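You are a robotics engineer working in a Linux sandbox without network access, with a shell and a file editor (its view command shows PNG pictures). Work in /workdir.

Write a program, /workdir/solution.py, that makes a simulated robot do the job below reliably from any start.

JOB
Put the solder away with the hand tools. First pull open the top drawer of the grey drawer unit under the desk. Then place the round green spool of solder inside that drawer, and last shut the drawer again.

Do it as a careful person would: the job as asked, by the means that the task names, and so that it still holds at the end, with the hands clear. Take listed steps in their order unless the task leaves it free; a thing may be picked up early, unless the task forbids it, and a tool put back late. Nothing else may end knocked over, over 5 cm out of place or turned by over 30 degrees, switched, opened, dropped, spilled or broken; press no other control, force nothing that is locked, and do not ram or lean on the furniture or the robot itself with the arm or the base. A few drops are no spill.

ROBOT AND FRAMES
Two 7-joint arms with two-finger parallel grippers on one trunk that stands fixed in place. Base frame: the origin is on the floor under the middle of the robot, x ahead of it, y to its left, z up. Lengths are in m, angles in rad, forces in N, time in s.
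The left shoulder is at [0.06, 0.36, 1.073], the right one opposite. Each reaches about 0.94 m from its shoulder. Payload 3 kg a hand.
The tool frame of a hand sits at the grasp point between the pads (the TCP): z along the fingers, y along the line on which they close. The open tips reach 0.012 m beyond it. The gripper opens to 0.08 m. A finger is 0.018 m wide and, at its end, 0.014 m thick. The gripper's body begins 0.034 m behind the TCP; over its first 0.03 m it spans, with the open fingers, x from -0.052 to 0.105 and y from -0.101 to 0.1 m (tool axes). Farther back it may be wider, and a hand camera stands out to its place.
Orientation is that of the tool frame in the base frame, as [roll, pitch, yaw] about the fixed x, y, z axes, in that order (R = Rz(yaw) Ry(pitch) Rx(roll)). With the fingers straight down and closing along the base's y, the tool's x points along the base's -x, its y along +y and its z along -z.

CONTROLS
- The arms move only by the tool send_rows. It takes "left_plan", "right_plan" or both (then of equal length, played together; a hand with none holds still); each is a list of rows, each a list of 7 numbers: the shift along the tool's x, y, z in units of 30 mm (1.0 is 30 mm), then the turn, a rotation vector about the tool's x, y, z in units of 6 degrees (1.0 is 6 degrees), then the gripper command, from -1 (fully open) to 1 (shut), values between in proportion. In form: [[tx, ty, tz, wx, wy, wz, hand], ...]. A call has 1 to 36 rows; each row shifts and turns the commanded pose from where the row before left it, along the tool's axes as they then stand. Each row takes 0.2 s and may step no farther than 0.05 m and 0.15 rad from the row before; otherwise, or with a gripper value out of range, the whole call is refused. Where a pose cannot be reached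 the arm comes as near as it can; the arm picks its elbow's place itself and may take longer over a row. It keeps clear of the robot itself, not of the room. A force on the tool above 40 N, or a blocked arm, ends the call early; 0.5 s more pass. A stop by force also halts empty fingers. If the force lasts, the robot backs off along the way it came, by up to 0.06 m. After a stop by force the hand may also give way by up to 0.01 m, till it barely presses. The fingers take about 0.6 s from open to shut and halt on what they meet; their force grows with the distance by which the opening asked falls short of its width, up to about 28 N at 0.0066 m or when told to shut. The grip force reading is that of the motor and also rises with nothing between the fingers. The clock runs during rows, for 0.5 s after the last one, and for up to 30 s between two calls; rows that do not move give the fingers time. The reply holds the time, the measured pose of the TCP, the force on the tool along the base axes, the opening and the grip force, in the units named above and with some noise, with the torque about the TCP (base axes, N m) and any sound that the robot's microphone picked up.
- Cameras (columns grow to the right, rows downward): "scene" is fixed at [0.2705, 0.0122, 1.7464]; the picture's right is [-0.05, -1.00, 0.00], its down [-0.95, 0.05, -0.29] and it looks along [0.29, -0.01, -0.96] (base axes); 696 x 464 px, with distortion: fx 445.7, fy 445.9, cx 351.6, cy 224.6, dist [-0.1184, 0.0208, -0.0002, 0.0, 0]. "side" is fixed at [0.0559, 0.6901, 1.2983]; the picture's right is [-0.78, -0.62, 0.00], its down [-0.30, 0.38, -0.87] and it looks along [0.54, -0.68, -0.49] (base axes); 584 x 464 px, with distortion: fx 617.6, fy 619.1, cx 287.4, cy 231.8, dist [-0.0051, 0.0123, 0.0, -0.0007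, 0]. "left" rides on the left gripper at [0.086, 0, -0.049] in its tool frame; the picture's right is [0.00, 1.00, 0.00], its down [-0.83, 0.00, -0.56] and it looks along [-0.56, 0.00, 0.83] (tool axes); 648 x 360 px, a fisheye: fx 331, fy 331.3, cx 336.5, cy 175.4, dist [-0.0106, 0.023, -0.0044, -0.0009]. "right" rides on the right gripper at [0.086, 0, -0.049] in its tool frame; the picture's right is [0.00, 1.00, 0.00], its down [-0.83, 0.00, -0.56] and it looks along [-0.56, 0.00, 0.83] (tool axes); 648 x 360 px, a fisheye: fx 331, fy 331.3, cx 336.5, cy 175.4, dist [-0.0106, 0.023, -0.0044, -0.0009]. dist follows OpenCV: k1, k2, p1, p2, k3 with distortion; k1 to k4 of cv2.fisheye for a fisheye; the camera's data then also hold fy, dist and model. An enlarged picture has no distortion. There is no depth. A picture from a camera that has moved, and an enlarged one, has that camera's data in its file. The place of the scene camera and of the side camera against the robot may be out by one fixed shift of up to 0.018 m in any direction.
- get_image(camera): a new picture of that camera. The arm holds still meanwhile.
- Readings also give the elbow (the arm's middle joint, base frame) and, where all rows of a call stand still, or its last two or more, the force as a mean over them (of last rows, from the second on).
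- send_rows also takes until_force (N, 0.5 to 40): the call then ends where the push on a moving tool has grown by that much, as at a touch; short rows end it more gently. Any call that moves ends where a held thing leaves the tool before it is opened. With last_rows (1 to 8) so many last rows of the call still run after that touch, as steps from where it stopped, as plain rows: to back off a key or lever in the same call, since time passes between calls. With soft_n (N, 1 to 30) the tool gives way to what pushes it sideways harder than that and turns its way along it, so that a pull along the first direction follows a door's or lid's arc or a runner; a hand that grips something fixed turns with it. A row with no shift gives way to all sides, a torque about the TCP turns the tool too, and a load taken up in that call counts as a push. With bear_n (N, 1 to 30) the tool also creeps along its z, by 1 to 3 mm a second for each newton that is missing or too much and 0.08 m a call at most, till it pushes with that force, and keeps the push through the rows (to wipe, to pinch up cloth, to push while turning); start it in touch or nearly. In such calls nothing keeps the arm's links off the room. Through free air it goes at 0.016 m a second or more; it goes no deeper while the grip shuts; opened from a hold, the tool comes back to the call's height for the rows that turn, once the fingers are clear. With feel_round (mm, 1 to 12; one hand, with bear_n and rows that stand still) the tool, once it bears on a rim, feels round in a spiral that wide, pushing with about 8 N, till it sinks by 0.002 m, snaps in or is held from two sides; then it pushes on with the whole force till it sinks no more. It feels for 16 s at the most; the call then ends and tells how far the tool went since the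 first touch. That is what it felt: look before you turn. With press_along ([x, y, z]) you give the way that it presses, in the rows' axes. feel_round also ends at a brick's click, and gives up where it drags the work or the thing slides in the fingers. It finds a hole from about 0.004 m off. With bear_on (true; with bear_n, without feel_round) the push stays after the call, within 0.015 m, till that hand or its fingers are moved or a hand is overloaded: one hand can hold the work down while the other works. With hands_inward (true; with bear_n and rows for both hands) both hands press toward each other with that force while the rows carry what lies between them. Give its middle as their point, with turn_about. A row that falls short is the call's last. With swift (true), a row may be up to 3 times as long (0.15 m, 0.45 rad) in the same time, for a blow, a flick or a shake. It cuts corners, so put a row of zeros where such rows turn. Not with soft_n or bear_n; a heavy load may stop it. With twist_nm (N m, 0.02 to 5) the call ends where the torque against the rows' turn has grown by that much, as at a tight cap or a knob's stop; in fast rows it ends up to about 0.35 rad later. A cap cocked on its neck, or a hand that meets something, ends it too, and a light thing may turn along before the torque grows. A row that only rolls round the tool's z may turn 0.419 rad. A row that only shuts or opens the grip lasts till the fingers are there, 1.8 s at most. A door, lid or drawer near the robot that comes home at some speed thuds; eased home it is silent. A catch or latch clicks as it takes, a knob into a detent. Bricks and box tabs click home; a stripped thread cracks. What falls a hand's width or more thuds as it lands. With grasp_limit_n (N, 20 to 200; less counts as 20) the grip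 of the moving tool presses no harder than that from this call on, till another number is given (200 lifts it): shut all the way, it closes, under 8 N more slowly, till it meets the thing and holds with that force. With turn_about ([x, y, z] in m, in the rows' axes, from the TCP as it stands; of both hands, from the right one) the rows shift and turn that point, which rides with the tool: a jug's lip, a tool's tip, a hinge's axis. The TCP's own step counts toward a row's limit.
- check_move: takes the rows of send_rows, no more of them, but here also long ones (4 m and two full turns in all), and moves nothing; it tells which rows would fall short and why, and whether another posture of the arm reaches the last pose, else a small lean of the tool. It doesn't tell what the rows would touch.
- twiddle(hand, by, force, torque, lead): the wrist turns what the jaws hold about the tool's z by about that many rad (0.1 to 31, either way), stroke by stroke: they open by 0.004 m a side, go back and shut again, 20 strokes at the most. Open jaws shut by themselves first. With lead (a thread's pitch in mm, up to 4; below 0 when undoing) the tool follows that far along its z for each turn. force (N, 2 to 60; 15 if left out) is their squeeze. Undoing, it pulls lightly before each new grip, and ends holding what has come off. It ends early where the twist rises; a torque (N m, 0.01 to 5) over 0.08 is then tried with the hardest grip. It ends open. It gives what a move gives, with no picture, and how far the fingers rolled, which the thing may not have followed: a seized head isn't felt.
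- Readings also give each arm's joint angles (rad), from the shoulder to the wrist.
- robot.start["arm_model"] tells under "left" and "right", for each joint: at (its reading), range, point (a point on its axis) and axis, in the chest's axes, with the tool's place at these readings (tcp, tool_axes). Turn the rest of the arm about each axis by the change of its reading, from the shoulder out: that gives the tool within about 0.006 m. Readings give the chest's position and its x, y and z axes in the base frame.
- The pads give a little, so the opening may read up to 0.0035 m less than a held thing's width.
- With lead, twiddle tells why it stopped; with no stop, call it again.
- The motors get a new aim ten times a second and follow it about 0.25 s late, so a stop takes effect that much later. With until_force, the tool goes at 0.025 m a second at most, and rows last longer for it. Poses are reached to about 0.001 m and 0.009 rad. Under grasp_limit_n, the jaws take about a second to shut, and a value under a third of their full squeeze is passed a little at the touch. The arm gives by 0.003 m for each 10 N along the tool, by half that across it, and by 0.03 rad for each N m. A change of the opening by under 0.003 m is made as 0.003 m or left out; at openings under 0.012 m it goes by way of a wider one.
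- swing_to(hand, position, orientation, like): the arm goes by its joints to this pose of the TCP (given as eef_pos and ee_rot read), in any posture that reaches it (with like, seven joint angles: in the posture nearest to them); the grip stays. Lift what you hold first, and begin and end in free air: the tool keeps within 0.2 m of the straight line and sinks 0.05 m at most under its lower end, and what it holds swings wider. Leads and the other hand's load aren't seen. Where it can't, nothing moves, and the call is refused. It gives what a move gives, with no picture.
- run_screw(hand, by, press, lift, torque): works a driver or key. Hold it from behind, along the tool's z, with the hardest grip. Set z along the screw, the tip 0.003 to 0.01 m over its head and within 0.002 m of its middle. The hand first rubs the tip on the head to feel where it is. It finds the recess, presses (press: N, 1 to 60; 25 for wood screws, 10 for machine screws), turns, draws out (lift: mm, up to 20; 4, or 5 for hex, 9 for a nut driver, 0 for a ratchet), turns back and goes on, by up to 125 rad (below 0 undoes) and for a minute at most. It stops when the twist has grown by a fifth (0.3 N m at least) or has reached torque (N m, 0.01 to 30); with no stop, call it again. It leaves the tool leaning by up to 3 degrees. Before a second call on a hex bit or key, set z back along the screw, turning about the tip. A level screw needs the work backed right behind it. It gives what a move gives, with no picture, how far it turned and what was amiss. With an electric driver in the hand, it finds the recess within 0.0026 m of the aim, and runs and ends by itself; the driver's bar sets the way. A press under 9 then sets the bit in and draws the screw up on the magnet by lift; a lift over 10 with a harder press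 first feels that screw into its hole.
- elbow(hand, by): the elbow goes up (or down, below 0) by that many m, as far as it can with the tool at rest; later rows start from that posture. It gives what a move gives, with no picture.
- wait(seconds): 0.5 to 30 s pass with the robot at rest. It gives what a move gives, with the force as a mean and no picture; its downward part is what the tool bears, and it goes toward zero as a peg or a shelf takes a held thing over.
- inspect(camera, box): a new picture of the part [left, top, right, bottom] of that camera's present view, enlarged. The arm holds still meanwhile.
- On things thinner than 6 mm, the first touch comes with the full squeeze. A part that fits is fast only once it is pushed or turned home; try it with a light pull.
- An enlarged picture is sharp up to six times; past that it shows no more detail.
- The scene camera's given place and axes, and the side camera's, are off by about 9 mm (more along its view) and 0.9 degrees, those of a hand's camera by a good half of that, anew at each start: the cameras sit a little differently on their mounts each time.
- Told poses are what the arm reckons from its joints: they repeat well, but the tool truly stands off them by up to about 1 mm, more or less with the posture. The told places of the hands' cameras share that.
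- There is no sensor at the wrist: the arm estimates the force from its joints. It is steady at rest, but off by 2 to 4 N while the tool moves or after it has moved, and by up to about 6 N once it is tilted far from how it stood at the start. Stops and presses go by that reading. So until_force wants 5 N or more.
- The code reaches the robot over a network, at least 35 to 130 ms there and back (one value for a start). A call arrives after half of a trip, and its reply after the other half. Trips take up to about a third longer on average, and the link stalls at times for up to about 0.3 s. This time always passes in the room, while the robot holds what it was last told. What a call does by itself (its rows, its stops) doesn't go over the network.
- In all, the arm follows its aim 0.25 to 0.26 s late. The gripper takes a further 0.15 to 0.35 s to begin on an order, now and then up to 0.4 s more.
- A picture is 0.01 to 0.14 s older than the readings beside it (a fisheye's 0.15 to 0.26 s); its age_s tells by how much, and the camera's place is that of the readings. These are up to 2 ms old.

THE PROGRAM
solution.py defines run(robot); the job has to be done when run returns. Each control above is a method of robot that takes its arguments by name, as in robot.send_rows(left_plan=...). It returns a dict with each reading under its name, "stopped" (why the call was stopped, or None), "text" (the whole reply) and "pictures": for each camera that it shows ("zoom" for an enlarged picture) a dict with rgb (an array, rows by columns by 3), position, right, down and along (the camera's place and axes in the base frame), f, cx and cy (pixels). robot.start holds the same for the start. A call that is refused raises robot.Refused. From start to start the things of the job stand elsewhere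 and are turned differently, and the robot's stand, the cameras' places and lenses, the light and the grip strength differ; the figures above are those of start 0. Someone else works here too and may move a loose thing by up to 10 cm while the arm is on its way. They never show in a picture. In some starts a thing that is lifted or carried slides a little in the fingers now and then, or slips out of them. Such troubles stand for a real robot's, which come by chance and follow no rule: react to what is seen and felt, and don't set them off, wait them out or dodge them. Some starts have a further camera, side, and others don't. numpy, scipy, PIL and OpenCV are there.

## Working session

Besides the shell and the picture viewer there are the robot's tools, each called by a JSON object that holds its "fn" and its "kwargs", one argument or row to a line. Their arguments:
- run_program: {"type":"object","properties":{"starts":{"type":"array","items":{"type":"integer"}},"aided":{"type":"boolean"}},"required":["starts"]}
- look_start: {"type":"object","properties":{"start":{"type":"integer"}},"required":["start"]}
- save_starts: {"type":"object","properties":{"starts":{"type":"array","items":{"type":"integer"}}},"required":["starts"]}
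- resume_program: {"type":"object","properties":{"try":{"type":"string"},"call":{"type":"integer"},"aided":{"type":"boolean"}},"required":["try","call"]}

Start 0 reads:
time: 0.0
left_eef_pos: [0.6247, 0.2779, 1.043]
left_ee_rot: [3.142, 0.0, -3.141]
left_force: [0.0, 0.0, 0.0]
left_wrist_torque: [0.0, 0.0, 0.0]
left_width: 0.0799
left_finger_force: 0.0
left_joint angles: [0.073, 0.094, 0.073, 2.025, -0.009, 1.023, 0.15]
left_elbow: [0.1711, 0.3458, 1.3801]
right_eef_pos: [0.6239, -0.2198, 1.0046]
right_ee_rot: [-3.142, 0.0, -3.141]
right_force: [0.0, 0.0, 0.0]
right_wrist_torque: [0.0, 0.0, 0.0]
right_width: 0.0799
right_finger_force: 0.1
right_joint angles: [0.168, 0.169, 0.079, 2.032, -0.016, 0.942, 0.255]
right_elbow: [0.191, -0.3309, 1.3711]
chest position: [-0.0001, 0.0001, 1.073]
chest axes: [[1.0, -0.0002, 0.0], [0.0002, 1.0, 0.0], [0.0, 0.0, 1.0]]
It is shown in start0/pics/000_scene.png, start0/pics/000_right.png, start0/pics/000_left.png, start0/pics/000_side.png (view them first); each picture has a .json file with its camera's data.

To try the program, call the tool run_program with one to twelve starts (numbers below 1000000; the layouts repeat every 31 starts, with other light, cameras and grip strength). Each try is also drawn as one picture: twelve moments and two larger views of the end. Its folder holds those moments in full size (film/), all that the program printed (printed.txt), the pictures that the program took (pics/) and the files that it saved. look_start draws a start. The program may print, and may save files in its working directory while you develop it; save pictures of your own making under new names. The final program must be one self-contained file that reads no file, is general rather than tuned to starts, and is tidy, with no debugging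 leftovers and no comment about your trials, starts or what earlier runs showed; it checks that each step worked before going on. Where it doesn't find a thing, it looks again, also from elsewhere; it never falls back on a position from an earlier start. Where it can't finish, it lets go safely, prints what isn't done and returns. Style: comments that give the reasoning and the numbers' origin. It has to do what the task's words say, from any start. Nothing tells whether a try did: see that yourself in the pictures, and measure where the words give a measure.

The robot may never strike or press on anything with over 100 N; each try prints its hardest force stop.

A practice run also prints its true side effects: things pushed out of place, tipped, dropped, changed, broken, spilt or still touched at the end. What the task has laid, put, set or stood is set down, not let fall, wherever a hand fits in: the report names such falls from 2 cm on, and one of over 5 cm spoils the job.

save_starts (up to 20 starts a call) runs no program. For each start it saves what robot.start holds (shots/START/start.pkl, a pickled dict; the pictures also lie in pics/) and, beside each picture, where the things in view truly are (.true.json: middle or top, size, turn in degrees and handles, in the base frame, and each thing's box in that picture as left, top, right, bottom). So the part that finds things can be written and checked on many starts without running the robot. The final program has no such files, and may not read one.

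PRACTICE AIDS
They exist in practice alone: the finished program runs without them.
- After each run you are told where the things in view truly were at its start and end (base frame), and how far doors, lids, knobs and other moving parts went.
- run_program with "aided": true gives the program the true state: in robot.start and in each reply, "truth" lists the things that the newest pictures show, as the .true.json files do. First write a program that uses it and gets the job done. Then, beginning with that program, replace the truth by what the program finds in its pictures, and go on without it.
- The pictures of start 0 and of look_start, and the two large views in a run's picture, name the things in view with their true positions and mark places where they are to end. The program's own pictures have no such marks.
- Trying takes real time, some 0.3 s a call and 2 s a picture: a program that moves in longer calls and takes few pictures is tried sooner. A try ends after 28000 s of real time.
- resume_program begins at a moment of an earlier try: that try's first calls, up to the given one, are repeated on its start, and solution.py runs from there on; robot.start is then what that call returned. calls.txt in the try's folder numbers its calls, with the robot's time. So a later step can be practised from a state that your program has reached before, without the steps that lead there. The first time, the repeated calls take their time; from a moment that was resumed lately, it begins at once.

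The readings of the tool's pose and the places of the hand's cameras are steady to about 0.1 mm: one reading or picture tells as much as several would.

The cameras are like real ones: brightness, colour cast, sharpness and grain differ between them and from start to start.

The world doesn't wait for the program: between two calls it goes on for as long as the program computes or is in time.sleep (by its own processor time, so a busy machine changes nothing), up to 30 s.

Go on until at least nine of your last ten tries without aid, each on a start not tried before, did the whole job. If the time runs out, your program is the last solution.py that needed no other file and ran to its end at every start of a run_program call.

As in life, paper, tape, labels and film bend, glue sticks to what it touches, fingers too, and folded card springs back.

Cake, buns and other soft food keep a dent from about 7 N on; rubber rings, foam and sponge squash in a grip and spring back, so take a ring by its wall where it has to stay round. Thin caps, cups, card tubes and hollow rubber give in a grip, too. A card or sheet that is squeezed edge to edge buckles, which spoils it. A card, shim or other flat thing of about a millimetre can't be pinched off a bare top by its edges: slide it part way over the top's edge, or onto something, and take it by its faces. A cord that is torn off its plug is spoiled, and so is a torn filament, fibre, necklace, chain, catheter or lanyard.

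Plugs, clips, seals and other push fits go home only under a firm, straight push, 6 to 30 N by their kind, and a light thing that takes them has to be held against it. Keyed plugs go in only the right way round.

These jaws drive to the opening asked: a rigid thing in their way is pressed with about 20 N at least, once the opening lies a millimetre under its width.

```bash
cd /workdir; ls -laR . | head -60; cat start0/pics/*.json; nproc; free -g; python3 -V; pip list 2>/dev/null
```

```text
.:
total 16
drwxr-xr-x  4 agent agent 4096 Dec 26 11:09 .
drwxr-xr-x 22 root  root  4096 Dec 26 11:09 ..
drwxr-xr-x  2 agent agent 4096 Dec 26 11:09 pics
drwxr-xr-x  3 agent agent 4096 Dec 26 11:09 start0

./pics:
total 8
drwxr-xr-x 2 agent agent 4096 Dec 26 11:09 .
drwxr-xr-x 4 agent agent 4096 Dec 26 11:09 ..

./start0:
total 12
drwxr-xr-x 3 agent agent 4096 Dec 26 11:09 .
drwxr-xr-x 4 agent agent 4096 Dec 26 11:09 ..
drwxr-xr-x 2 agent agent 4096 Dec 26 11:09 pics

./start0/pics:
total 1480
drwxr-xr-x 2 agent agent   4096 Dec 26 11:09 .
drwxr-xr-x 3 agent agent   4096 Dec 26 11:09 ..
-rw-r--r-- 1 agent agent    274 Jan  1  1970 000_left.json
-rw-r--r-- 1 agent agent 347644 Jan  1  1970 000_left.png
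-rw-r--r-- 1 agent agent    275 Jan  1  1970 000_right.json
-rw-r--r-- 1 agent agent 322406 Jan  1  1970 000_right.png
-rw-r--r-- 1 agent agent    274 Jan  1  1970 000_scene.json
-rw-r--r-- 1 agent agent 406093 Jan  1  1970 000_scene.png
-rw-r--r-- 1 agent agent    274 Jan  1  1970 000_side.json
-rw-r--r-- 1 agent agent 405661 Jan  1  1970 000_side.png
{"position": [0.5387, 0.2781, 1.0918], "right": [0.0009, 1.0, -0.0009], "down": [0.8281, -0.0003, 0.5606], "along": [0.5606, -0.0012, -0.8281], "f": 331.0, "cx": 336.5, "cy": 175.4, "fy": 331.3, "dist": [-0.0106, 0.023, -0.0044, -0.0009], "model": "fisheye", "age_s": 0.239}{"position": [0.5367, -0.2186, 1.0546], "right": [0.0006, 1.0, -0.0006], "down": [0.8279, -0.0003, 0.5608], "along": [0.5608, -0.0009, -0.8279], "f": 331.0, "cx": 336.5, "cy": 175.4, "fy": 331.3, "dist": [-0.0106, 0.023, -0.0044, -0.0009], "model": "fisheye", "age_s": 0.207}{"position": [0.2705, 0.0122, 1.7464], "right": [-0.0507, -0.9987, 0.0], "down": [-0.955, 0.0485, -0.2926], "along": [0.2922, -0.0148, -0.9562], "f": 445.7, "cx": 351.6, "cy": 224.6, "fy": 445.9, "dist": [-0.1184, 0.0208, -0.0002, 0.0, 0], "model": "radial", "age_s": 0.097}{"position": [0.0559, 0.6901, 1.2983], "right": [-0.7825, -0.6227, 0.0], "down": [-0.305, 0.3833, -0.8718], "along": [0.5429, -0.6822, -0.4898], "f": 617.6, "cx": 287.4, "cy": 231.8, "fy": 619.1, "dist": [-0.0051, 0.0123, 0.0, -0.0007, 0], "model": "radial", "age_s": 0.087}2
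               total        used        free      shared  buff/cache   available
Mem:               3           0           3           0           0           3
Swap:              0           0           0
Python 3.13.15
```

View /workdir/start0/pics/000_scene.png

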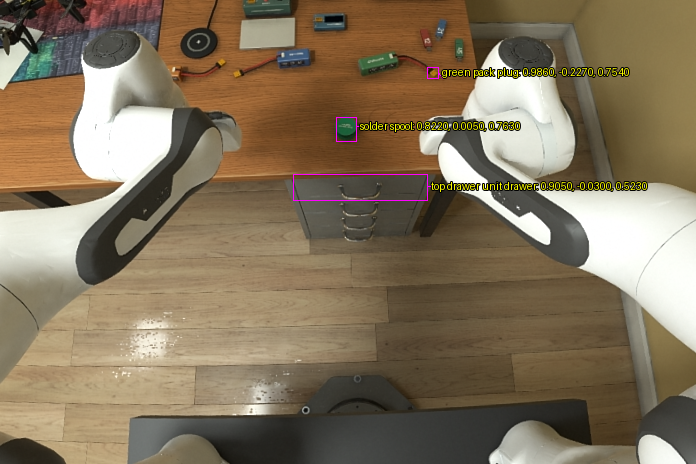

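View /workdir/start0/pics/000_right.png

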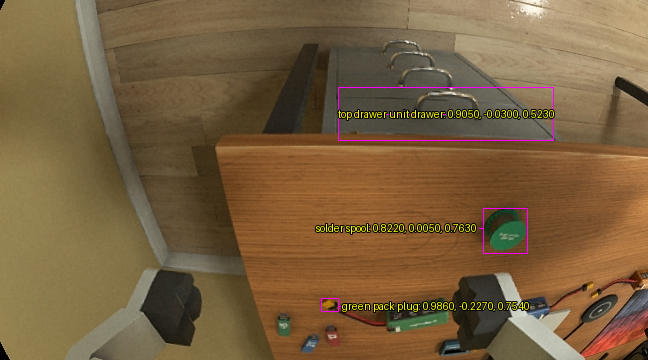

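View /workdir/start0/pics/000_left.png

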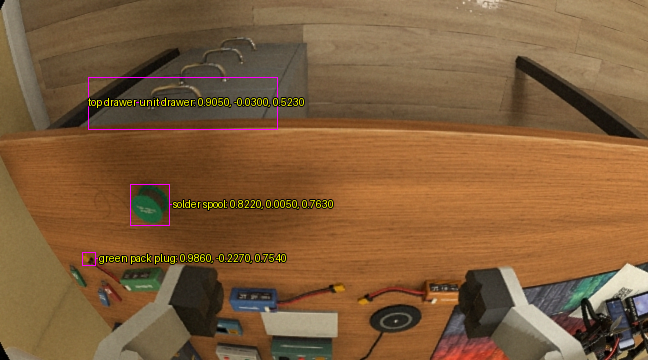

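View /workdir/start0/pics/000_side.png

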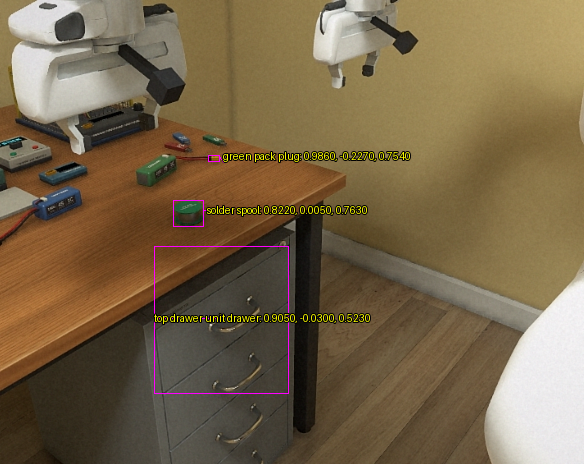

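{"fn": "save_starts", "kwargs": {
  "starts": [0,1,2,3,4,5,6,7,8,9,10,11,12,13,14,15,16,17,18,19]
}}

```text
shots/0: start.pkl, pics/000_scene.true.json, pics/000_right.true.json, pics/000_left.true.json, pics/000_side.true.json
shots/1: start.pkl, pics/000_scene.true.json, pics/000_right.true.json, pics/000_left.true.json, pics/000_side.true.json
shots/2: start.pkl, pics/000_scene.true.json, pics/000_right.true.json, pics/000_left.true.json, pics/000_side.true.json
shots/3: start.pkl, pics/000_scene.true.json, pics/000_right.true.json, pics/000_left.true.json, pics/000_side.true.json
shots/4: start.pkl, pics/000_scene.true.json, pics/000_right.true.json, pics/000_left.true.json, pics/000_side.true.json
shots/5: start.pkl, pics/000_scene.true.json, pics/000_right.true.json, pics/000_left.true.json, pics/000_side.true.json
shots/6: start.pkl, pics/000_scene.true.json, pics/000_right.true.json, pics/000_left.true.json, pics/000_side.true.json
shots/7: start.pkl, pics/000_scene.true.json, pics/000_right.true.json, pics/000_left.true.json, pics/000_side.true.json
shots/8: start.pkl, pics/000_scene.true.json, pics/000_right.true.json, pics/000_left.true.json, pics/000_side.true.json
shots/9: start.pkl, pics/000_scene.true.json, pics/000_right.true.json, pics/000_left.true.json, pics/000_side.true.json
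shots/10: start.pkl, pics/000_scene.true.json, pics/000_right.true.json, pics/000_left.true.json, pics/000_side.true.json
shots/11: start.pkl, pics/000_scene.true.json, pics/000_right.true.json, pics/000_left.true.json, pics/000_side.true.json
shots/12: start.pkl, pics/000_scene.true.json, pics/000_right.true.json, pics/000_left.true.json, pics/000_side.true.json
shots/13: start.pkl, pics/000_scene.true.json, pics/000_right.true.json, pics/000_left.true.json, pics/000_side.true.json
shots/14: start.pkl, pics/000_scene.true.json, pics/000_right.true.json, pics/000_left.true.json, pics/000_side.true.json
shots/15: start.pkl, pics/000_scene.true.json, pics/000_right.true.json, pics/000_left.true.json, pics/000_side.true.json
shots/16: start.pkl, pics/000_scene.true.json, pics/000_right.true.json, pics/000_left.true.json, pics/000_side.true.json
shots/17: start.pkl, pics/000_scene.true.json, pics/000_right.true.json, pics/000_left.true.json, pics/000_side.true.json
shots/18: start.pkl, pics/000_scene.true.json, pics/000_right.true.json, pics/000_left.true.json, pics/000_side.true.json
shots/19: start.pkl, pics/000_scene.true.json, pics/000_right.true.json, pics/000_left.true.json, pics/000_side.true.json
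```

```bash
cd /workdir; ls -R shots | head -40; cat shots/0/pics/*.true.json; python3 -c "
import pickle
d=pickle.load(open('shots/0/start.pkl','rb'))
for k,v in d.items():
    if k=='pictures':
        for c,p in v.items(): print(c,{a:(b.shape if a=='rgb' else b) for a,b in p.items()})
    else: print(k,repr(v))
"
```

```text
shots:
0
1
10
11
12
13
14
15
16
17
18
19
2
3
4
5
6
7
8
9

shots/0:
pics
start.pkl

shots/0/pics:
000_left.json
000_left.png
000_left.true.json
000_right.json
000_right.png
000_right.true.json
000_scene.json
000_scene.png
000_scene.true.json
000_side.json
000_side.png
000_side.true.json

{"time_s": 0.0, "things": [{"name": "top drawer unit drawer", "centre": [0.905, -0.03, 0.523], "handles": [[0.72, -0.03, 0.546]], "moves": "slides", "axis": [-1.0, 0.0, 0.0], "now": 0.0, "shut_open": [0.0, 0.415], "box": [88, 77, 277, 129]}, {"name": "solder spool", "centre": [0.822, 0.005, 0.763], "size": [0.052, 0.052, 0.026], "yaw": -99.0, "tilt": 0, "foot_top_z": [0.75, 0.776], "box": [130, 184, 169, 225]}, {"name": "green pack plug", "centre": [0.986, -0.227, 0.754], "size": [0.016, 0.009, 0.024], "yaw": 132.0, "tilt": 90, "foot_top_z": [0.75, 0.759], "box": [82, 252, 95, 265]}]}{"time_s": 0.0, "things": [{"name": "top drawer unit drawer", "centre": [0.905, -0.03, 0.523], "handles": [[0.72, -0.03, 0.546]], "moves": "slides", "axis": [-1.0, 0.0, 0.0], "now": 0.0, "shut_open": [0.0, 0.415], "box": [338, 87, 553, 140]}, {"name": "solder spool", "centre": [0.822, 0.005, 0.763], "size": [0.052, 0.052, 0.026], "yaw": -99.0, "tilt": 0, "foot_top_z": [0.75, 0.776], "box": [483, 208, 527, 253]}, {"name": "green pack plug", "centre": [0.986, -0.227, 0.754], "size": [0.016, 0.009, 0.024], "yaw": 132.0, "tilt": 90, "foot_top_z": [0.75, 0.759], "box": [321, 298, 338, 311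]}]}{"time_s": 0.0, "things": [{"name": "top drawer unit drawer", "centre": [0.905, -0.03, 0.523], "handles": [[0.72, -0.03, 0.546]], "moves": "slides", "axis": [-1.0, 0.0, 0.0], "now": 0.0, "shut_open": [0.0, 0.415], "box": [293, 174, 427, 200]}, {"name": "solder spool", "centre": [0.822, 0.005, 0.763], "size": [0.052, 0.052, 0.026], "yaw": -99.0, "tilt": 0, "foot_top_z": [0.75, 0.776], "box": [336, 117, 356, 141]}, {"name": "green pack plug", "centre": [0.986, -0.227, 0.754], "size": [0.016, 0.009, 0.024], "yaw": 132.0, "tilt": 90, "foot_top_z": [0.75, 0.759], "box": [427, 67, 438, 78]}]}{"time_s": 0.0, "things": [{"name": "top drawer unit drawer", "centre": [0.905, -0.03, 0.523], "handles": [[0.72, -0.03, 0.546]], "moves": "slides", "axis": [-1.0, 0.0, 0.0], "now": 0.0, "shut_open": [0.0, 0.415], "box": [154, 246, 288, 393]}, {"name": "solder spool", "centre": [0.822, 0.005, 0.763], "size": [0.052, 0.052, 0.026], "yaw": -99.0, "tilt": 0, "foot_top_z": [0.75, 0.776], "box": [173, 200, 203, 226]}, {"name": "green pack plug", "centre": [0.986, -0.227, 0.754], "size": [0.016, 0.009, 0.024], "yaw": 132.0, "tilt": 90, "foot_top_z": [0.75, 0.759], "box": [208, 155, 219, 161]}]}stopped None
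text 'time: 0.0\nleft_eef_pos: [0.6247, 0.2779, 1.043]\nleft_ee_rot: [3.142, 0.0, -3.141]\nleft_force: [0.0, 0.0, 0.0]\nleft_wrist_torque: [0.0, 0.0, 0.0]\nleft_width: 0.0799\nleft_finger_force: 0.0\nleft_joint angles: [0.073, 0.094, 0.073, 2.025, -0.009, 1.023, 0.15]\nleft_elbow: [0.1711, 0.3458, 1.3801]\nright_eef_pos: [0.6239, -0.2198, 1.0046]\nright_ee_rot: [-3.142, 0.0, -3.141]\nright_force: [0.0, 0.0, 0.0]\nright_wrist_torque: [0.0, 0.0, 0.0]\nright_width: 0.0799\nright_finger_force: 0.1\nright_joint angles: [0.168, 0.169, 0.079, 2.032, -0.016, 0.942, 0.255]\nright_elbow: [0.191, -0.3309, 1.3711]\nchest position: [-0.0001, 0.0001, 1.073]\nchest axes: [[1.0, -0.0002, 0.0], [0.0002, 1.0, 0.0], [0.0, 0.0, 1.0]]'
time 0.0
left_eef_pos [0.6247, 0.2779, 1.043]
left_ee_rot [3.142, 0.0, -3.141]
left_force [0.0, 0.0, 0.0]
left_wrist_torque [0.0, 0.0, 0.0]
left_width 0.0799
left_finger_force 0.0
left_joint angles [0.073, 0.094, 0.073, 2.025, -0.009, 1.023, 0.15]
left_elbow [0.1711, 0.3458, 1.3801]
right_eef_pos [0.6239, -0.2198, 1.0046]
right_ee_rot [-3.142, 0.0, -3.141]
right_force [0.0, 0.0, 0.0]
right_wrist_torque [0.0, 0.0, 0.0]
right_width 0.0799
right_finger_force 0.1
right_joint angles [0.168, 0.169, 0.079, 2.032, -0.016, 0.942, 0.255]
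right_elbow [0.191, -0.3309, 1.3711]
chest position [-0.0001, 0.0001, 1.073]
chest axes [[1.0, -0.0002, 0.0], [0.0002, 1.0, 0.0], [0.0, 0.0, 1.0]]
scene {'position': array([0.2705, 0.0122, 1.7464]), 'right': array([-0.0507, -0.9987,  0.    ]), 'down': array([-0.955 ,  0.0485, -0.2926]), 'along': array([ 0.2922, -0.0148, -0.9562]), 'f': 445.7, 'cx': 351.6, 'cy': 224.6, 'fy': 445.9, 'dist': array([-0.1184,  0.0208, -0.0002,  0.    ,  0.    ]), 'model': 'radial', 'age_s': 0.097, 'rgb': (464, 696, 3)}
right {'position': array([ 0.5367, -0.2186,  1.0546]), 'right': array([ 6.e-04,  1.e+00, -6.e-04]), 'down': array([ 8.279e-01, -3.000e-04,  5.608e-01]), 'along': array([ 0.5608, -0.0009, -0.8279]), 'f': 331.0, 'cx': 336.5, 'cy': 175.4, 'fy': 331.3, 'dist': array([-0.0106,  0.023 , -0.0044, -0.0009]), 'model': 'fisheye', 'age_s': 0.207, 'rgb': (360, 648, 3)}
left {'position': array([0.5387, 0.2781, 1.0918]), 'right': array([ 9.e-04,  1.e+00, -9.e-04]), 'down': array([ 8.281e-01, -3.000e-04,  5.606e-01]), 'along': array([ 0.5606, -0.0012, -0.8281]), 'f': 331.0, 'cx': 336.5, 'cy': 175.4, 'fy': 331.3, 'dist': array([-0.0106,  0.023 , -0.0044, -0.0009]), 'model': 'fisheye', 'age_s': 0.239, 'rgb': (360, 648, 3)}
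side {'position': array([0.0559, 0.6901, 1.2983]), 'right': array([-0.7825, -0.6227,  0.    ]), 'down': array([-0.305 ,  0.3833, -0.8718]), 'along': array([ 0.5429, -0.6822, -0.4898]), 'f': 617.6, 'cx': 287.4, 'cy': 231.8, 'fy': 619.1, 'dist': array([-0.0051,  0.0123,  0.    , -0.0007,  0.    ]), 'model': 'radial', 'age_s': 0.087, 'rgb': (464, 584, 3)}
arm_model {'left': {'at': [0.07278, 0.0946, 0.0733, 2.02441, -0.00803, 1.02294, 0.14957], 'range': [[-2.86234, 2.86234], [-1.72788, 1.72788], [-2.86234, 2.86234], [0.10472, 3.03687], [-2.86234, 2.86234], [-0.57596, 3.12414], [-3.64774, 2.07694]], 'point': [[0.06, 0.36, 0.0], [0.06, 0.36, 0.0], [0.0898, 0.3578, 0.3146], [0.171, 0.3458, 0.3068], [0.5377, 0.2911, 0.1772], [0.5377, 0.2911, 0.1772], [0.6247, 0.2779, 0.0701]], 'axis': [[0.0, 0.0, -1.0], [0.0728, 0.9973, 0.0], [-0.0943, 0.0069, -0.9955], [0.1454, 0.9894, -0.0069], [-0.8439, 0.1276, 0.521], [0.1495, 0.9888, -0.0001], [0.0002, 0.0001, 1.0]], 'slides': [False, False, False, False, False, False, False], 'tcp': [0.6247, 0.2779, -0.0299], 'tool_axes': [[-1.0, 0.0004, 0.0002], [0.0004, 1.0, -0.0001], [-0.0002, -0.0001, -1.0]]}, 'right': {'at': [0.1679, 0.1686, 0.07871, 2.03174, -0.01641, 0.94195, 0.25517], 'range': [[-2.86234, 2.86234], [-1.72788, 1.72788], [-2.86234, 2.86234], [0.10472, 3.03687], [-2.86234, 2.86234], [-0.57596, 3.12414], [-3.64774, 2.07694]], 'point': [[0.06, -0.36, 0.0], [0.06, -0.36, 0.0], [0.1123, -0.3511, 0.3115], [0.1911, -0.3312, 0.2977], [0.5389, -0.2419, 0.1385], [0.5389, -0.2419, 0.1385], [0.624, -0.2197, 0.0315]], 'axis': [[0.0, 0.0, 1.0], [-0.1671, 0.9859, 0.0], [0.1654, 0.028, 0.9858], [-0.243, 0.9699, 0.0132], [0.7825, 0.2041, -0.5882], [-0.2524, 0.9676, -0.0001], [0.0, -0.0001, -1.0]], 'slides': [False, False, False, False, False, False,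 False], 'tcp': [0.624, -0.2197, -0.0685], 'tool_axes': [[-1.0, -0.0001, 0.0], [-0.0001, 1.0, -0.0001], [0.0, -0.0001, -1.0]]}}
```

```bash
cd /workdir; cat > tab.py <<'E'
import json,glob,pickle,sys,os
for s in sorted(int(x) for x in os.listdir('shots')):
    th={}
    for f in glob.glob(f'shots/{s}/pics/*.true.json'):
        for t in json.load(open(f))['things']: th[t['name']]=t
    d=pickle.load(open(f'shots/{s}/start.pkl','rb'))
    dr=th.get('top drawer unit drawer',{}); sp=th.get('solder spool',{})
    print(s,dr.get('centre'),dr.get('handles'),dr.get('axis'),dr.get('now'),dr.get('shut_open'),'|',sp.get('centre'),sp.get('size'),sp.get('tilt'),[n for n in th if n not in('top drawer unit drawer','solder spool')])
    print('     ',d['left_eef_pos'],d['left_ee_rot'],d['right_eef_pos'],d['right_ee_rot'],d['chest position'],d['pictures']['scene']['position'],d['pictures']['scene']['rgb'].shape,d['pictures']['left']['rgb'].shape,d['pictures']['left']['model'], 'side' in d['pictures'])
E
python3 tab.py
cat > mont.py <<'E'
import sys,cv2,numpy as np
def mont(files,out,cols,w=None,labels=None):
    ims=[cv2.imread(f) if isinstance(f,str) else f for f in files]
    if w: ims=[cv2.resize(i,(w,int(i.shape[0]*w/i.shape[1])),interpolation=cv2.INTER_AREA) for i in ims]
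    H=max(i.shape[0] for i in ims);W=max(i.shape[1] for i in ims)
    rows=(len(ims)+cols-1)//cols
    M=np.zeros((rows*H,cols*W,3),np.uint8)
    for k,i in enumerate(ims):
        y,x=k//cols*H,k%cols*W
        M[y:y+i.shape[0],x:x+i.shape[1]]=i
        if labels: cv2.putText(M,str(labels[k]),(x+4,y+16),0,0.55,(0,255,255),2)
    cv2.imwrite(out,M)
E
mkdir -p v; python3 -c "
from mont import *
mont([f'shots/{s}/pics/000_scene.png' for s in range(1,13)],'v/a.png',4,500,list(range(1,13)))
"
```

```text
0 [0.905, -0.03, 0.523] [[0.72, -0.03, 0.546]] [-1.0, 0.0, 0.0] 0.0 [0.0, 0.415] | [0.822, 0.005, 0.763] [0.052, 0.052, 0.026] 0 ['green pack plug']
      [0.6247, 0.2779, 1.043] [3.142, 0.0, -3.141] [0.6239, -0.2198, 1.0046] [-3.142, 0.0, -3.141] [-0.0001, 0.0001, 1.073] [0.2705 0.0122 1.7464] (464, 696, 3) (360, 648, 3) fisheye True
1 [0.905, -0.03, 0.523] [[0.72, -0.03, 0.546]] [-1.0, 0.0, 0.0] 0.0 [0.0, 0.415] | [0.753, -0.069, 0.763] [0.052, 0.052, 0.026] 0 []
      [0.5754, 0.1805, 0.9954] [-3.141, 0.0, 3.139] [0.468, -0.283, 1.0199] [3.141, 0.002, -3.14] [0.0, 0.0, 1.0731] [0.3485 0.0989 1.7404] (464, 696, 3) (360, 648, 3) fisheye True
2 [0.905, 0.02, 0.523] [[0.72, 0.02, 0.546]] [-1.0, 0.0, 0.0] 0.0 [0.0, 0.415] | [0.819, -0.216, 0.763] [0.052, 0.052, 0.026] 0 []
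      [0.63, 0.1409, 0.9655] [3.141, 0.0, -3.141] [0.4675, -0.2832, 1.0116] [-3.137, 0.002, -3.135] [-0.0001, 0.0, 1.0731] [ 0.3154 -0.1672  1.7211] (464, 696, 3) (360, 648, 3) fisheye True
3 [0.855, 0.02, 0.523] [[0.67, 0.02, 0.546]] [-1.0, 0.0, 0.0] 0.0 [0.0, 0.415] | [0.813, 0.038, 0.763] [0.052, 0.052, 0.026] 0 []
      [0.516, 0.1947, 1.009] [-3.141, 0.0, 3.14] [0.5387, -0.212, 1.0456] [3.141, 0.002, -3.14] [0.0001, -0.0, 1.0731] [ 0.3022 -0.1639  1.7389] (464, 696, 3) (360, 648, 3) fisheye True
4 [0.905, 0.02, 0.523] [[0.72, 0.02, 0.546]] [-1.0, 0.0, 0.0] 0.0 [0.0, 0.415] | [0.76, -0.093, 0.763] [0.052, 0.052, 0.026] 0 []
      [0.5427, 0.2537, 1.026] [3.14, 0.002, -3.14] [0.4832, -0.2093, 0.9984] [3.141, -0.002, 3.14] [-0.0001, 0.0001, 1.073] [0.3317 0.0895 1.75  ] (464, 696, 3) (360, 648, 3) fisheye True
5 [0.905, -0.03, 0.523] [[0.72, -0.03, 0.546]] [-1.0, 0.0, 0.0] 0.0 [0.0, 0.415] | [0.769, -0.122, 0.763] [0.052, 0.052, 0.026] 0 []
      [0.5247, 0.1761, 0.997] [-3.142, 0.0, -3.141] [0.5014, -0.3361, 0.9551] [3.141, 0.0, 3.142] [-0.0001, -0.0002, 1.0728] [ 0.5129 -0.1475  1.7875] (464, 696, 3) (360, 648, 3) fisheye True
6 [0.855, 0.02, 0.523] [[0.67, 0.02, 0.546]] [-1.0, 0.0, 0.0] 0.0 [0.0, 0.415] | [0.78, -0.217, 0.763] [0.052, 0.052, 0.026] 0 []
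      [0.5658, 0.1395, 1.0157] [3.141, 0.0, 3.141] [0.4417, -0.3074, 0.9627] [-3.141, -0.002, 3.142] [0.0001, 0.0, 1.0732] [ 0.3625 -0.2465  1.7424] (464, 696, 3) (360, 648, 3) fisheye True
7 [0.905, -0.03, 0.523] [[0.72, -0.03, 0.546]] [-1.0, 0.0, 0.0] 0.0 [0.0, 0.415] | [0.82, -0.076, 0.763] [0.052, 0.052, 0.026] 0 []
      [0.6171, 0.1523, 1.0363] [3.14, 0.0, 3.14] [0.5248, -0.2955, 0.9987] [-3.142, 0.0, -3.141] [0.0, -0.0001, 1.073] [ 0.3091 -0.146   1.7287] (464, 696, 3) (360, 648, 3) fisheye True
8 [0.955, -0.08, 0.523] [[0.77, -0.08, 0.546]] [-1.0, 0.0, 0.0] 0.0 [0.0, 0.415] | [0.949, -0.326, 0.763] [0.052, 0.052, 0.026] 0 []
      [0.4807, 0.0642, 0.9662] [-3.142, -0.002, 3.14] [0.4389, -0.3194, 1.0186] [-3.142, 0.0, 3.141] [-0.0001, 0.0, 1.073] [ 0.5985 -0.2171  1.7894] (464, 696, 3) (360, 648, 3) fisheye True
9 [0.905, -0.08, 0.523] [[0.72, -0.08, 0.546]] [-1.0, 0.0, 0.0] 0.0 [0.0, 0.415] | [0.769, -0.089, 0.763] [0.052, 0.052, 0.026] 0 []
      [0.5443, 0.1751, 1.0549] [3.142, 0.002, -3.142] [0.5703, -0.2846, 1.0108] [3.142, 0.0, -3.141] [-0.0002, 0.0001, 1.073] [ 0.3679 -0.1369  1.7682] (464, 696, 3) (360, 648, 3) fisheye True
10 [0.69, -0.661, 0.523] [[0.559, -0.53, 0.546]] [-0.71, 0.71, 0.0] 0.0 [0.0, 0.415] | [0.448, -0.708, 0.763] [0.052, 0.052, 0.026] 0 []
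      [0.5185, -0.0273, 1.0165] [3.142, 0.003, 3.138] [0.3905, -0.5407, 1.0528] [3.141, 0.0, -3.141] [0.0001, 0.0001, 1.0731] [0.6494 0.0241 2.0863] (464, 696, 3) (360, 648, 3) fisheye True
11 [0.905, -0.03, 0.523] [[0.72, -0.03, 0.546]] [-1.0, 0.0, 0.0] 0.0 [0.0, 0.415] | [0.733, -0.291, 0.763] [0.052, 0.052, 0.026] 0 []
      [0.5178, 0.1472, 1.0382] [-3.142, 0.0, -3.142] [0.4562, -0.3778, 0.9866] [-3.142, -0.002, 3.142] [0.0001, 0.0001, 1.073] [ 0.4748 -0.0418  1.7719] (464, 696, 3) (360, 648, 3) fisheye True
12 [0.661, 0.548, 0.523] [[0.53, 0.417, 0.546]] [-0.71, -0.71, 0.0] 0.0 [0.0, 0.415] | [0.807, 0.334, 0.763] [0.052, 0.052, 0.026] 0 []
      [0.3311, 0.5112, 1.0622] [3.142, -0.002, -3.141] [0.4781, 0.0815, 1.0463] [3.142, 0.0, 3.141] [-0.0001, 0.0, 1.0731] [0.3588 0.287  1.7852] (464, 696, 3) (360, 648, 3) fisheye True
13 [0.855, -0.08, 0.523] [[0.67, -0.08, 0.546]] [-1.0, 0.0, 0.0] 0.0 [0.0, 0.415] | [0.743, -0.128, 0.763] [0.052, 0.052, 0.026] 0 ['blue pack plug', 'blue pack minus lead', 'blue pack plus lead', 'flight pack']
      [0.5912, 0.1435, 0.9638] [3.141, 0.0, 3.142] [0.5258, -0.3468, 0.995] [-3.141, 0.0, 3.141] [0.0, 0.0, 1.073] [ 0.2413 -0.0284  1.7247] (464, 696, 3) (360, 648, 3) fisheye True
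14 [0.905, -0.03, 0.523] [[0.72, -0.03, 0.546]] [-1.0, 0.0, 0.0] 0.0 [0.0, 0.415] | [0.841, -0.22, 0.763] [0.052, 0.052, 0.026] 0 []
      [0.6154, 0.202, 1.0293] [-3.14, 0.0, 3.14] [0.5705, -0.3559, 0.9698] [-3.142, 0.0, 3.14] [-0.0002, 0.0001, 1.0731] [0.3809 0.0398 1.7489] (464, 696, 3) (360, 648, 3) fisheye True
15 [0.855, -0.03, 0.523] [[0.67, -0.03, 0.546]] [-1.0, 0.0, 0.0] 0.0 [0.0, 0.415] | [0.842, -0.319, 0.763] [0.052, 0.052, 0.026] 0 []
      [0.6197, 0.1344, 1.0557] [3.141, 0.0, 3.141] [0.5158, -0.2925, 0.9875] [-3.142, -0.002, 3.14] [-0.0002, 0.0001, 1.0731] [ 0.5764 -0.0938  1.7983] (464, 696, 3) (360, 648, 3) fisheye True
16 [0.855, -0.08, 0.523] [[0.67, -0.08, 0.546]] [-1.0, 0.0, 0.0] 0.0 [0.0, 0.415] | [0.718, -0.107, 0.763] [0.052, 0.052, 0.026] 0 []
      [0.4798, 0.0695, 1.0123] [3.141, 0.0, 3.142] [0.5379, -0.387, 1.0559] [3.142, -0.002, -3.14] [0.0, 0.0001, 1.0731] [ 0.2709 -0.0629  1.726 ] (464, 696, 3) (360, 648, 3) fisheye True
17 [0.855, 0.02, 0.523] [[0.67, 0.02, 0.546]] [-1.0, 0.0, 0.0] 0.0 [0.0, 0.415] | [0.852, -0.052, 0.763] [0.052, 0.052, 0.026] 0 ['blue pack plug', 'blue pack minus lead', 'blue pack plus lead', 'flight pack', 'orange pack plus lead', 'orange pack minus lead']
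      [0.6095, 0.2512, 0.9568] [-3.141, 0.0, -3.141] [0.5329, -0.2874, 0.9578] [3.142, 0.0, -3.142] [-0.0001, -0.0, 1.0731] [ 0.3875 -0.1364  1.7686] (464, 696, 3) (360, 648, 3) fisheye True
18 [0.855, -0.03, 0.523] [[0.67, -0.03, 0.546]] [-1.0, 0.0, 0.0] 0.0 [0.0, 0.415] | [0.702, -0.179, 0.763] [0.052, 0.052, 0.026] 0 ['blue pack plug']
      [0.5742, 0.1813, 0.9686] [3.141, 0.0, -3.142] [0.5412, -0.3464, 0.9897] [-3.141, -0.002, -3.142] [0.0, -0.0, 1.0731] [0.4283 0.1522 1.754 ] (464, 696, 3) (360, 648, 3) fisheye True
19 [0.905, -0.03, 0.523] [[0.72, -0.03, 0.546]] [-1.0, 0.0, 0.0] 0.0 [0.0, 0.415] | [0.842, -0.013, 0.763] [0.052, 0.052, 0.026] 0 []
      [0.5807, 0.2737, 1.0148] [3.141, -0.002, 3.14] [0.5513, -0.2347, 1.0355] [3.14, -0.002, 3.14] [0.0001, 0.0, 1.073] [ 0.5126 -0.0345  1.8161] (464, 696, 3) (360, 648, 3) fisheye True
```

View /workdir/v/a.png

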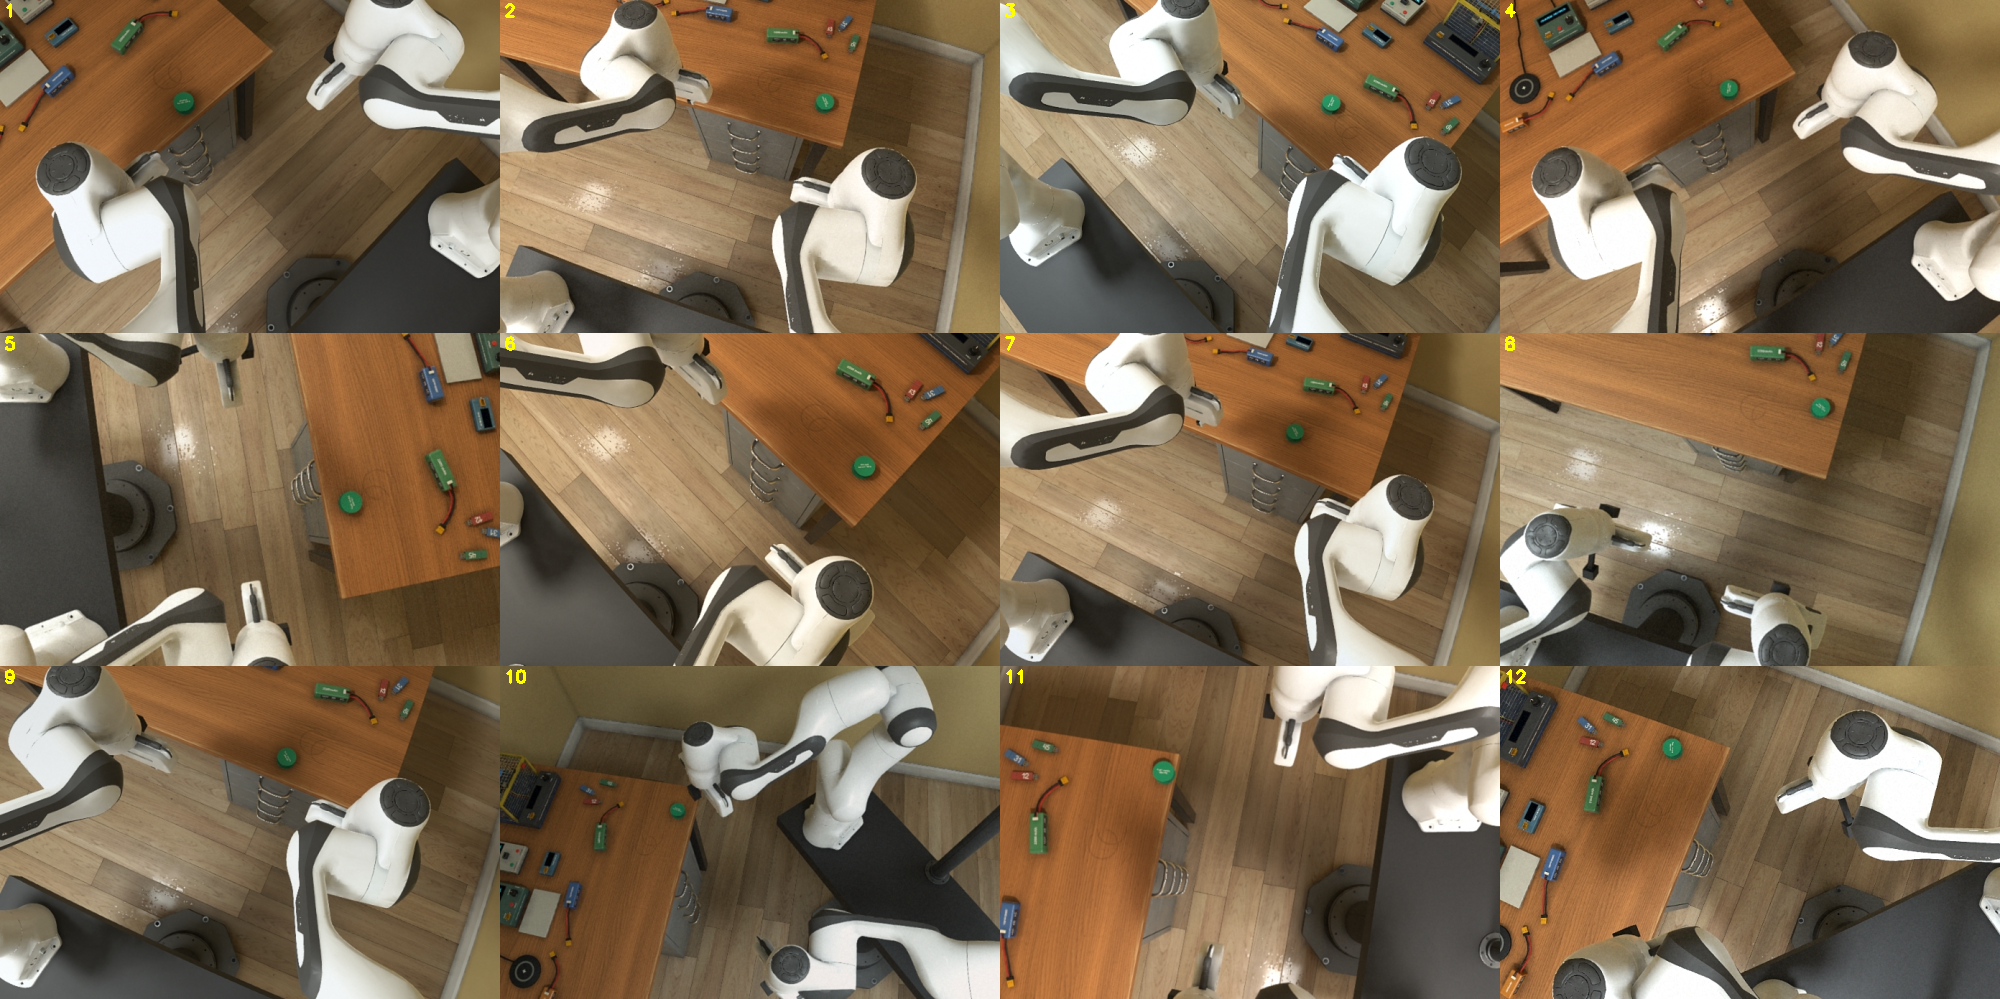

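{"fn": "save_starts", "kwargs": {
  "starts": [20,21,22,23,24,25,26,27,28,29,30,31,32,41,43,1000,2001,3002,4003,5004]
}}

```text
shots/20: start.pkl, pics/000_scene.true.json, pics/000_right.true.json, pics/000_left.true.json, pics/000_side.true.json
shots/21: start.pkl, pics/000_scene.true.json, pics/000_right.true.json, pics/000_left.true.json, pics/000_side.true.json
shots/22: start.pkl, pics/000_scene.true.json, pics/000_right.true.json, pics/000_left.true.json, pics/000_side.true.json
shots/23: start.pkl, pics/000_scene.true.json, pics/000_right.true.json, pics/000_left.true.json, pics/000_side.true.json
shots/24: start.pkl, pics/000_scene.true.json, pics/000_right.true.json, pics/000_left.true.json, pics/000_side.true.json
shots/25: start.pkl, pics/000_scene.true.json, pics/000_right.true.json, pics/000_left.true.json, pics/000_side.true.json
shots/26: start.pkl, pics/000_scene.true.json, pics/000_right.true.json, pics/000_left.true.json, pics/000_side.true.json
shots/27: start.pkl, pics/000_scene.true.json, pics/000_right.true.json, pics/000_left.true.json, pics/000_side.true.json
shots/28: start.pkl, pics/000_scene.true.json, pics/000_right.true.json, pics/000_left.true.json, pics/000_side.true.json
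shots/29: start.pkl, pics/000_scene.true.json, pics/000_right.true.json, pics/000_left.true.json, pics/000_side.true.json
shots/30: start.pkl, pics/000_scene.true.json, pics/000_right.true.json, pics/000_left.true.json, pics/000_side.true.json
shots/31: start.pkl, pics/000_scene.true.json, pics/000_right.true.json, pics/000_left.true.json, pics/000_side.true.json
shots/32: start.pkl, pics/000_scene.true.json, pics/000_right.true.json, pics/000_left.true.json, pics/000_side.true.json
shots/41: start.pkl, pics/000_scene.true.json, pics/000_right.true.json, pics/000_left.true.json, pics/000_side.true.json
shots/43: start.pkl, pics/000_scene.true.json, pics/000_right.true.json, pics/000_left.true.json, pics/000_side.true.json
shots/1000: start.pkl, pics/000_scene.true.json, pics/000_right.true.json, pics/000_left.true.json, pics/000_side.true.json
shots/2001: start.pkl, pics/000_scene.true.json, pics/000_right.true.json, pics/000_left.true.json, pics/000_side.true.json
shots/3002: start.pkl, pics/000_scene.true.json, pics/000_right.true.json, pics/000_left.true.json, pics/000_side.true.json
shots/4003: start.pkl, pics/000_scene.true.json, pics/000_right.true.json, pics/000_left.true.json, pics/000_side.true.json
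shots/5004: start.pkl, pics/000_scene.true.json, pics/000_right.true.json, pics/000_left.true.json, pics/000_side.true.json
```

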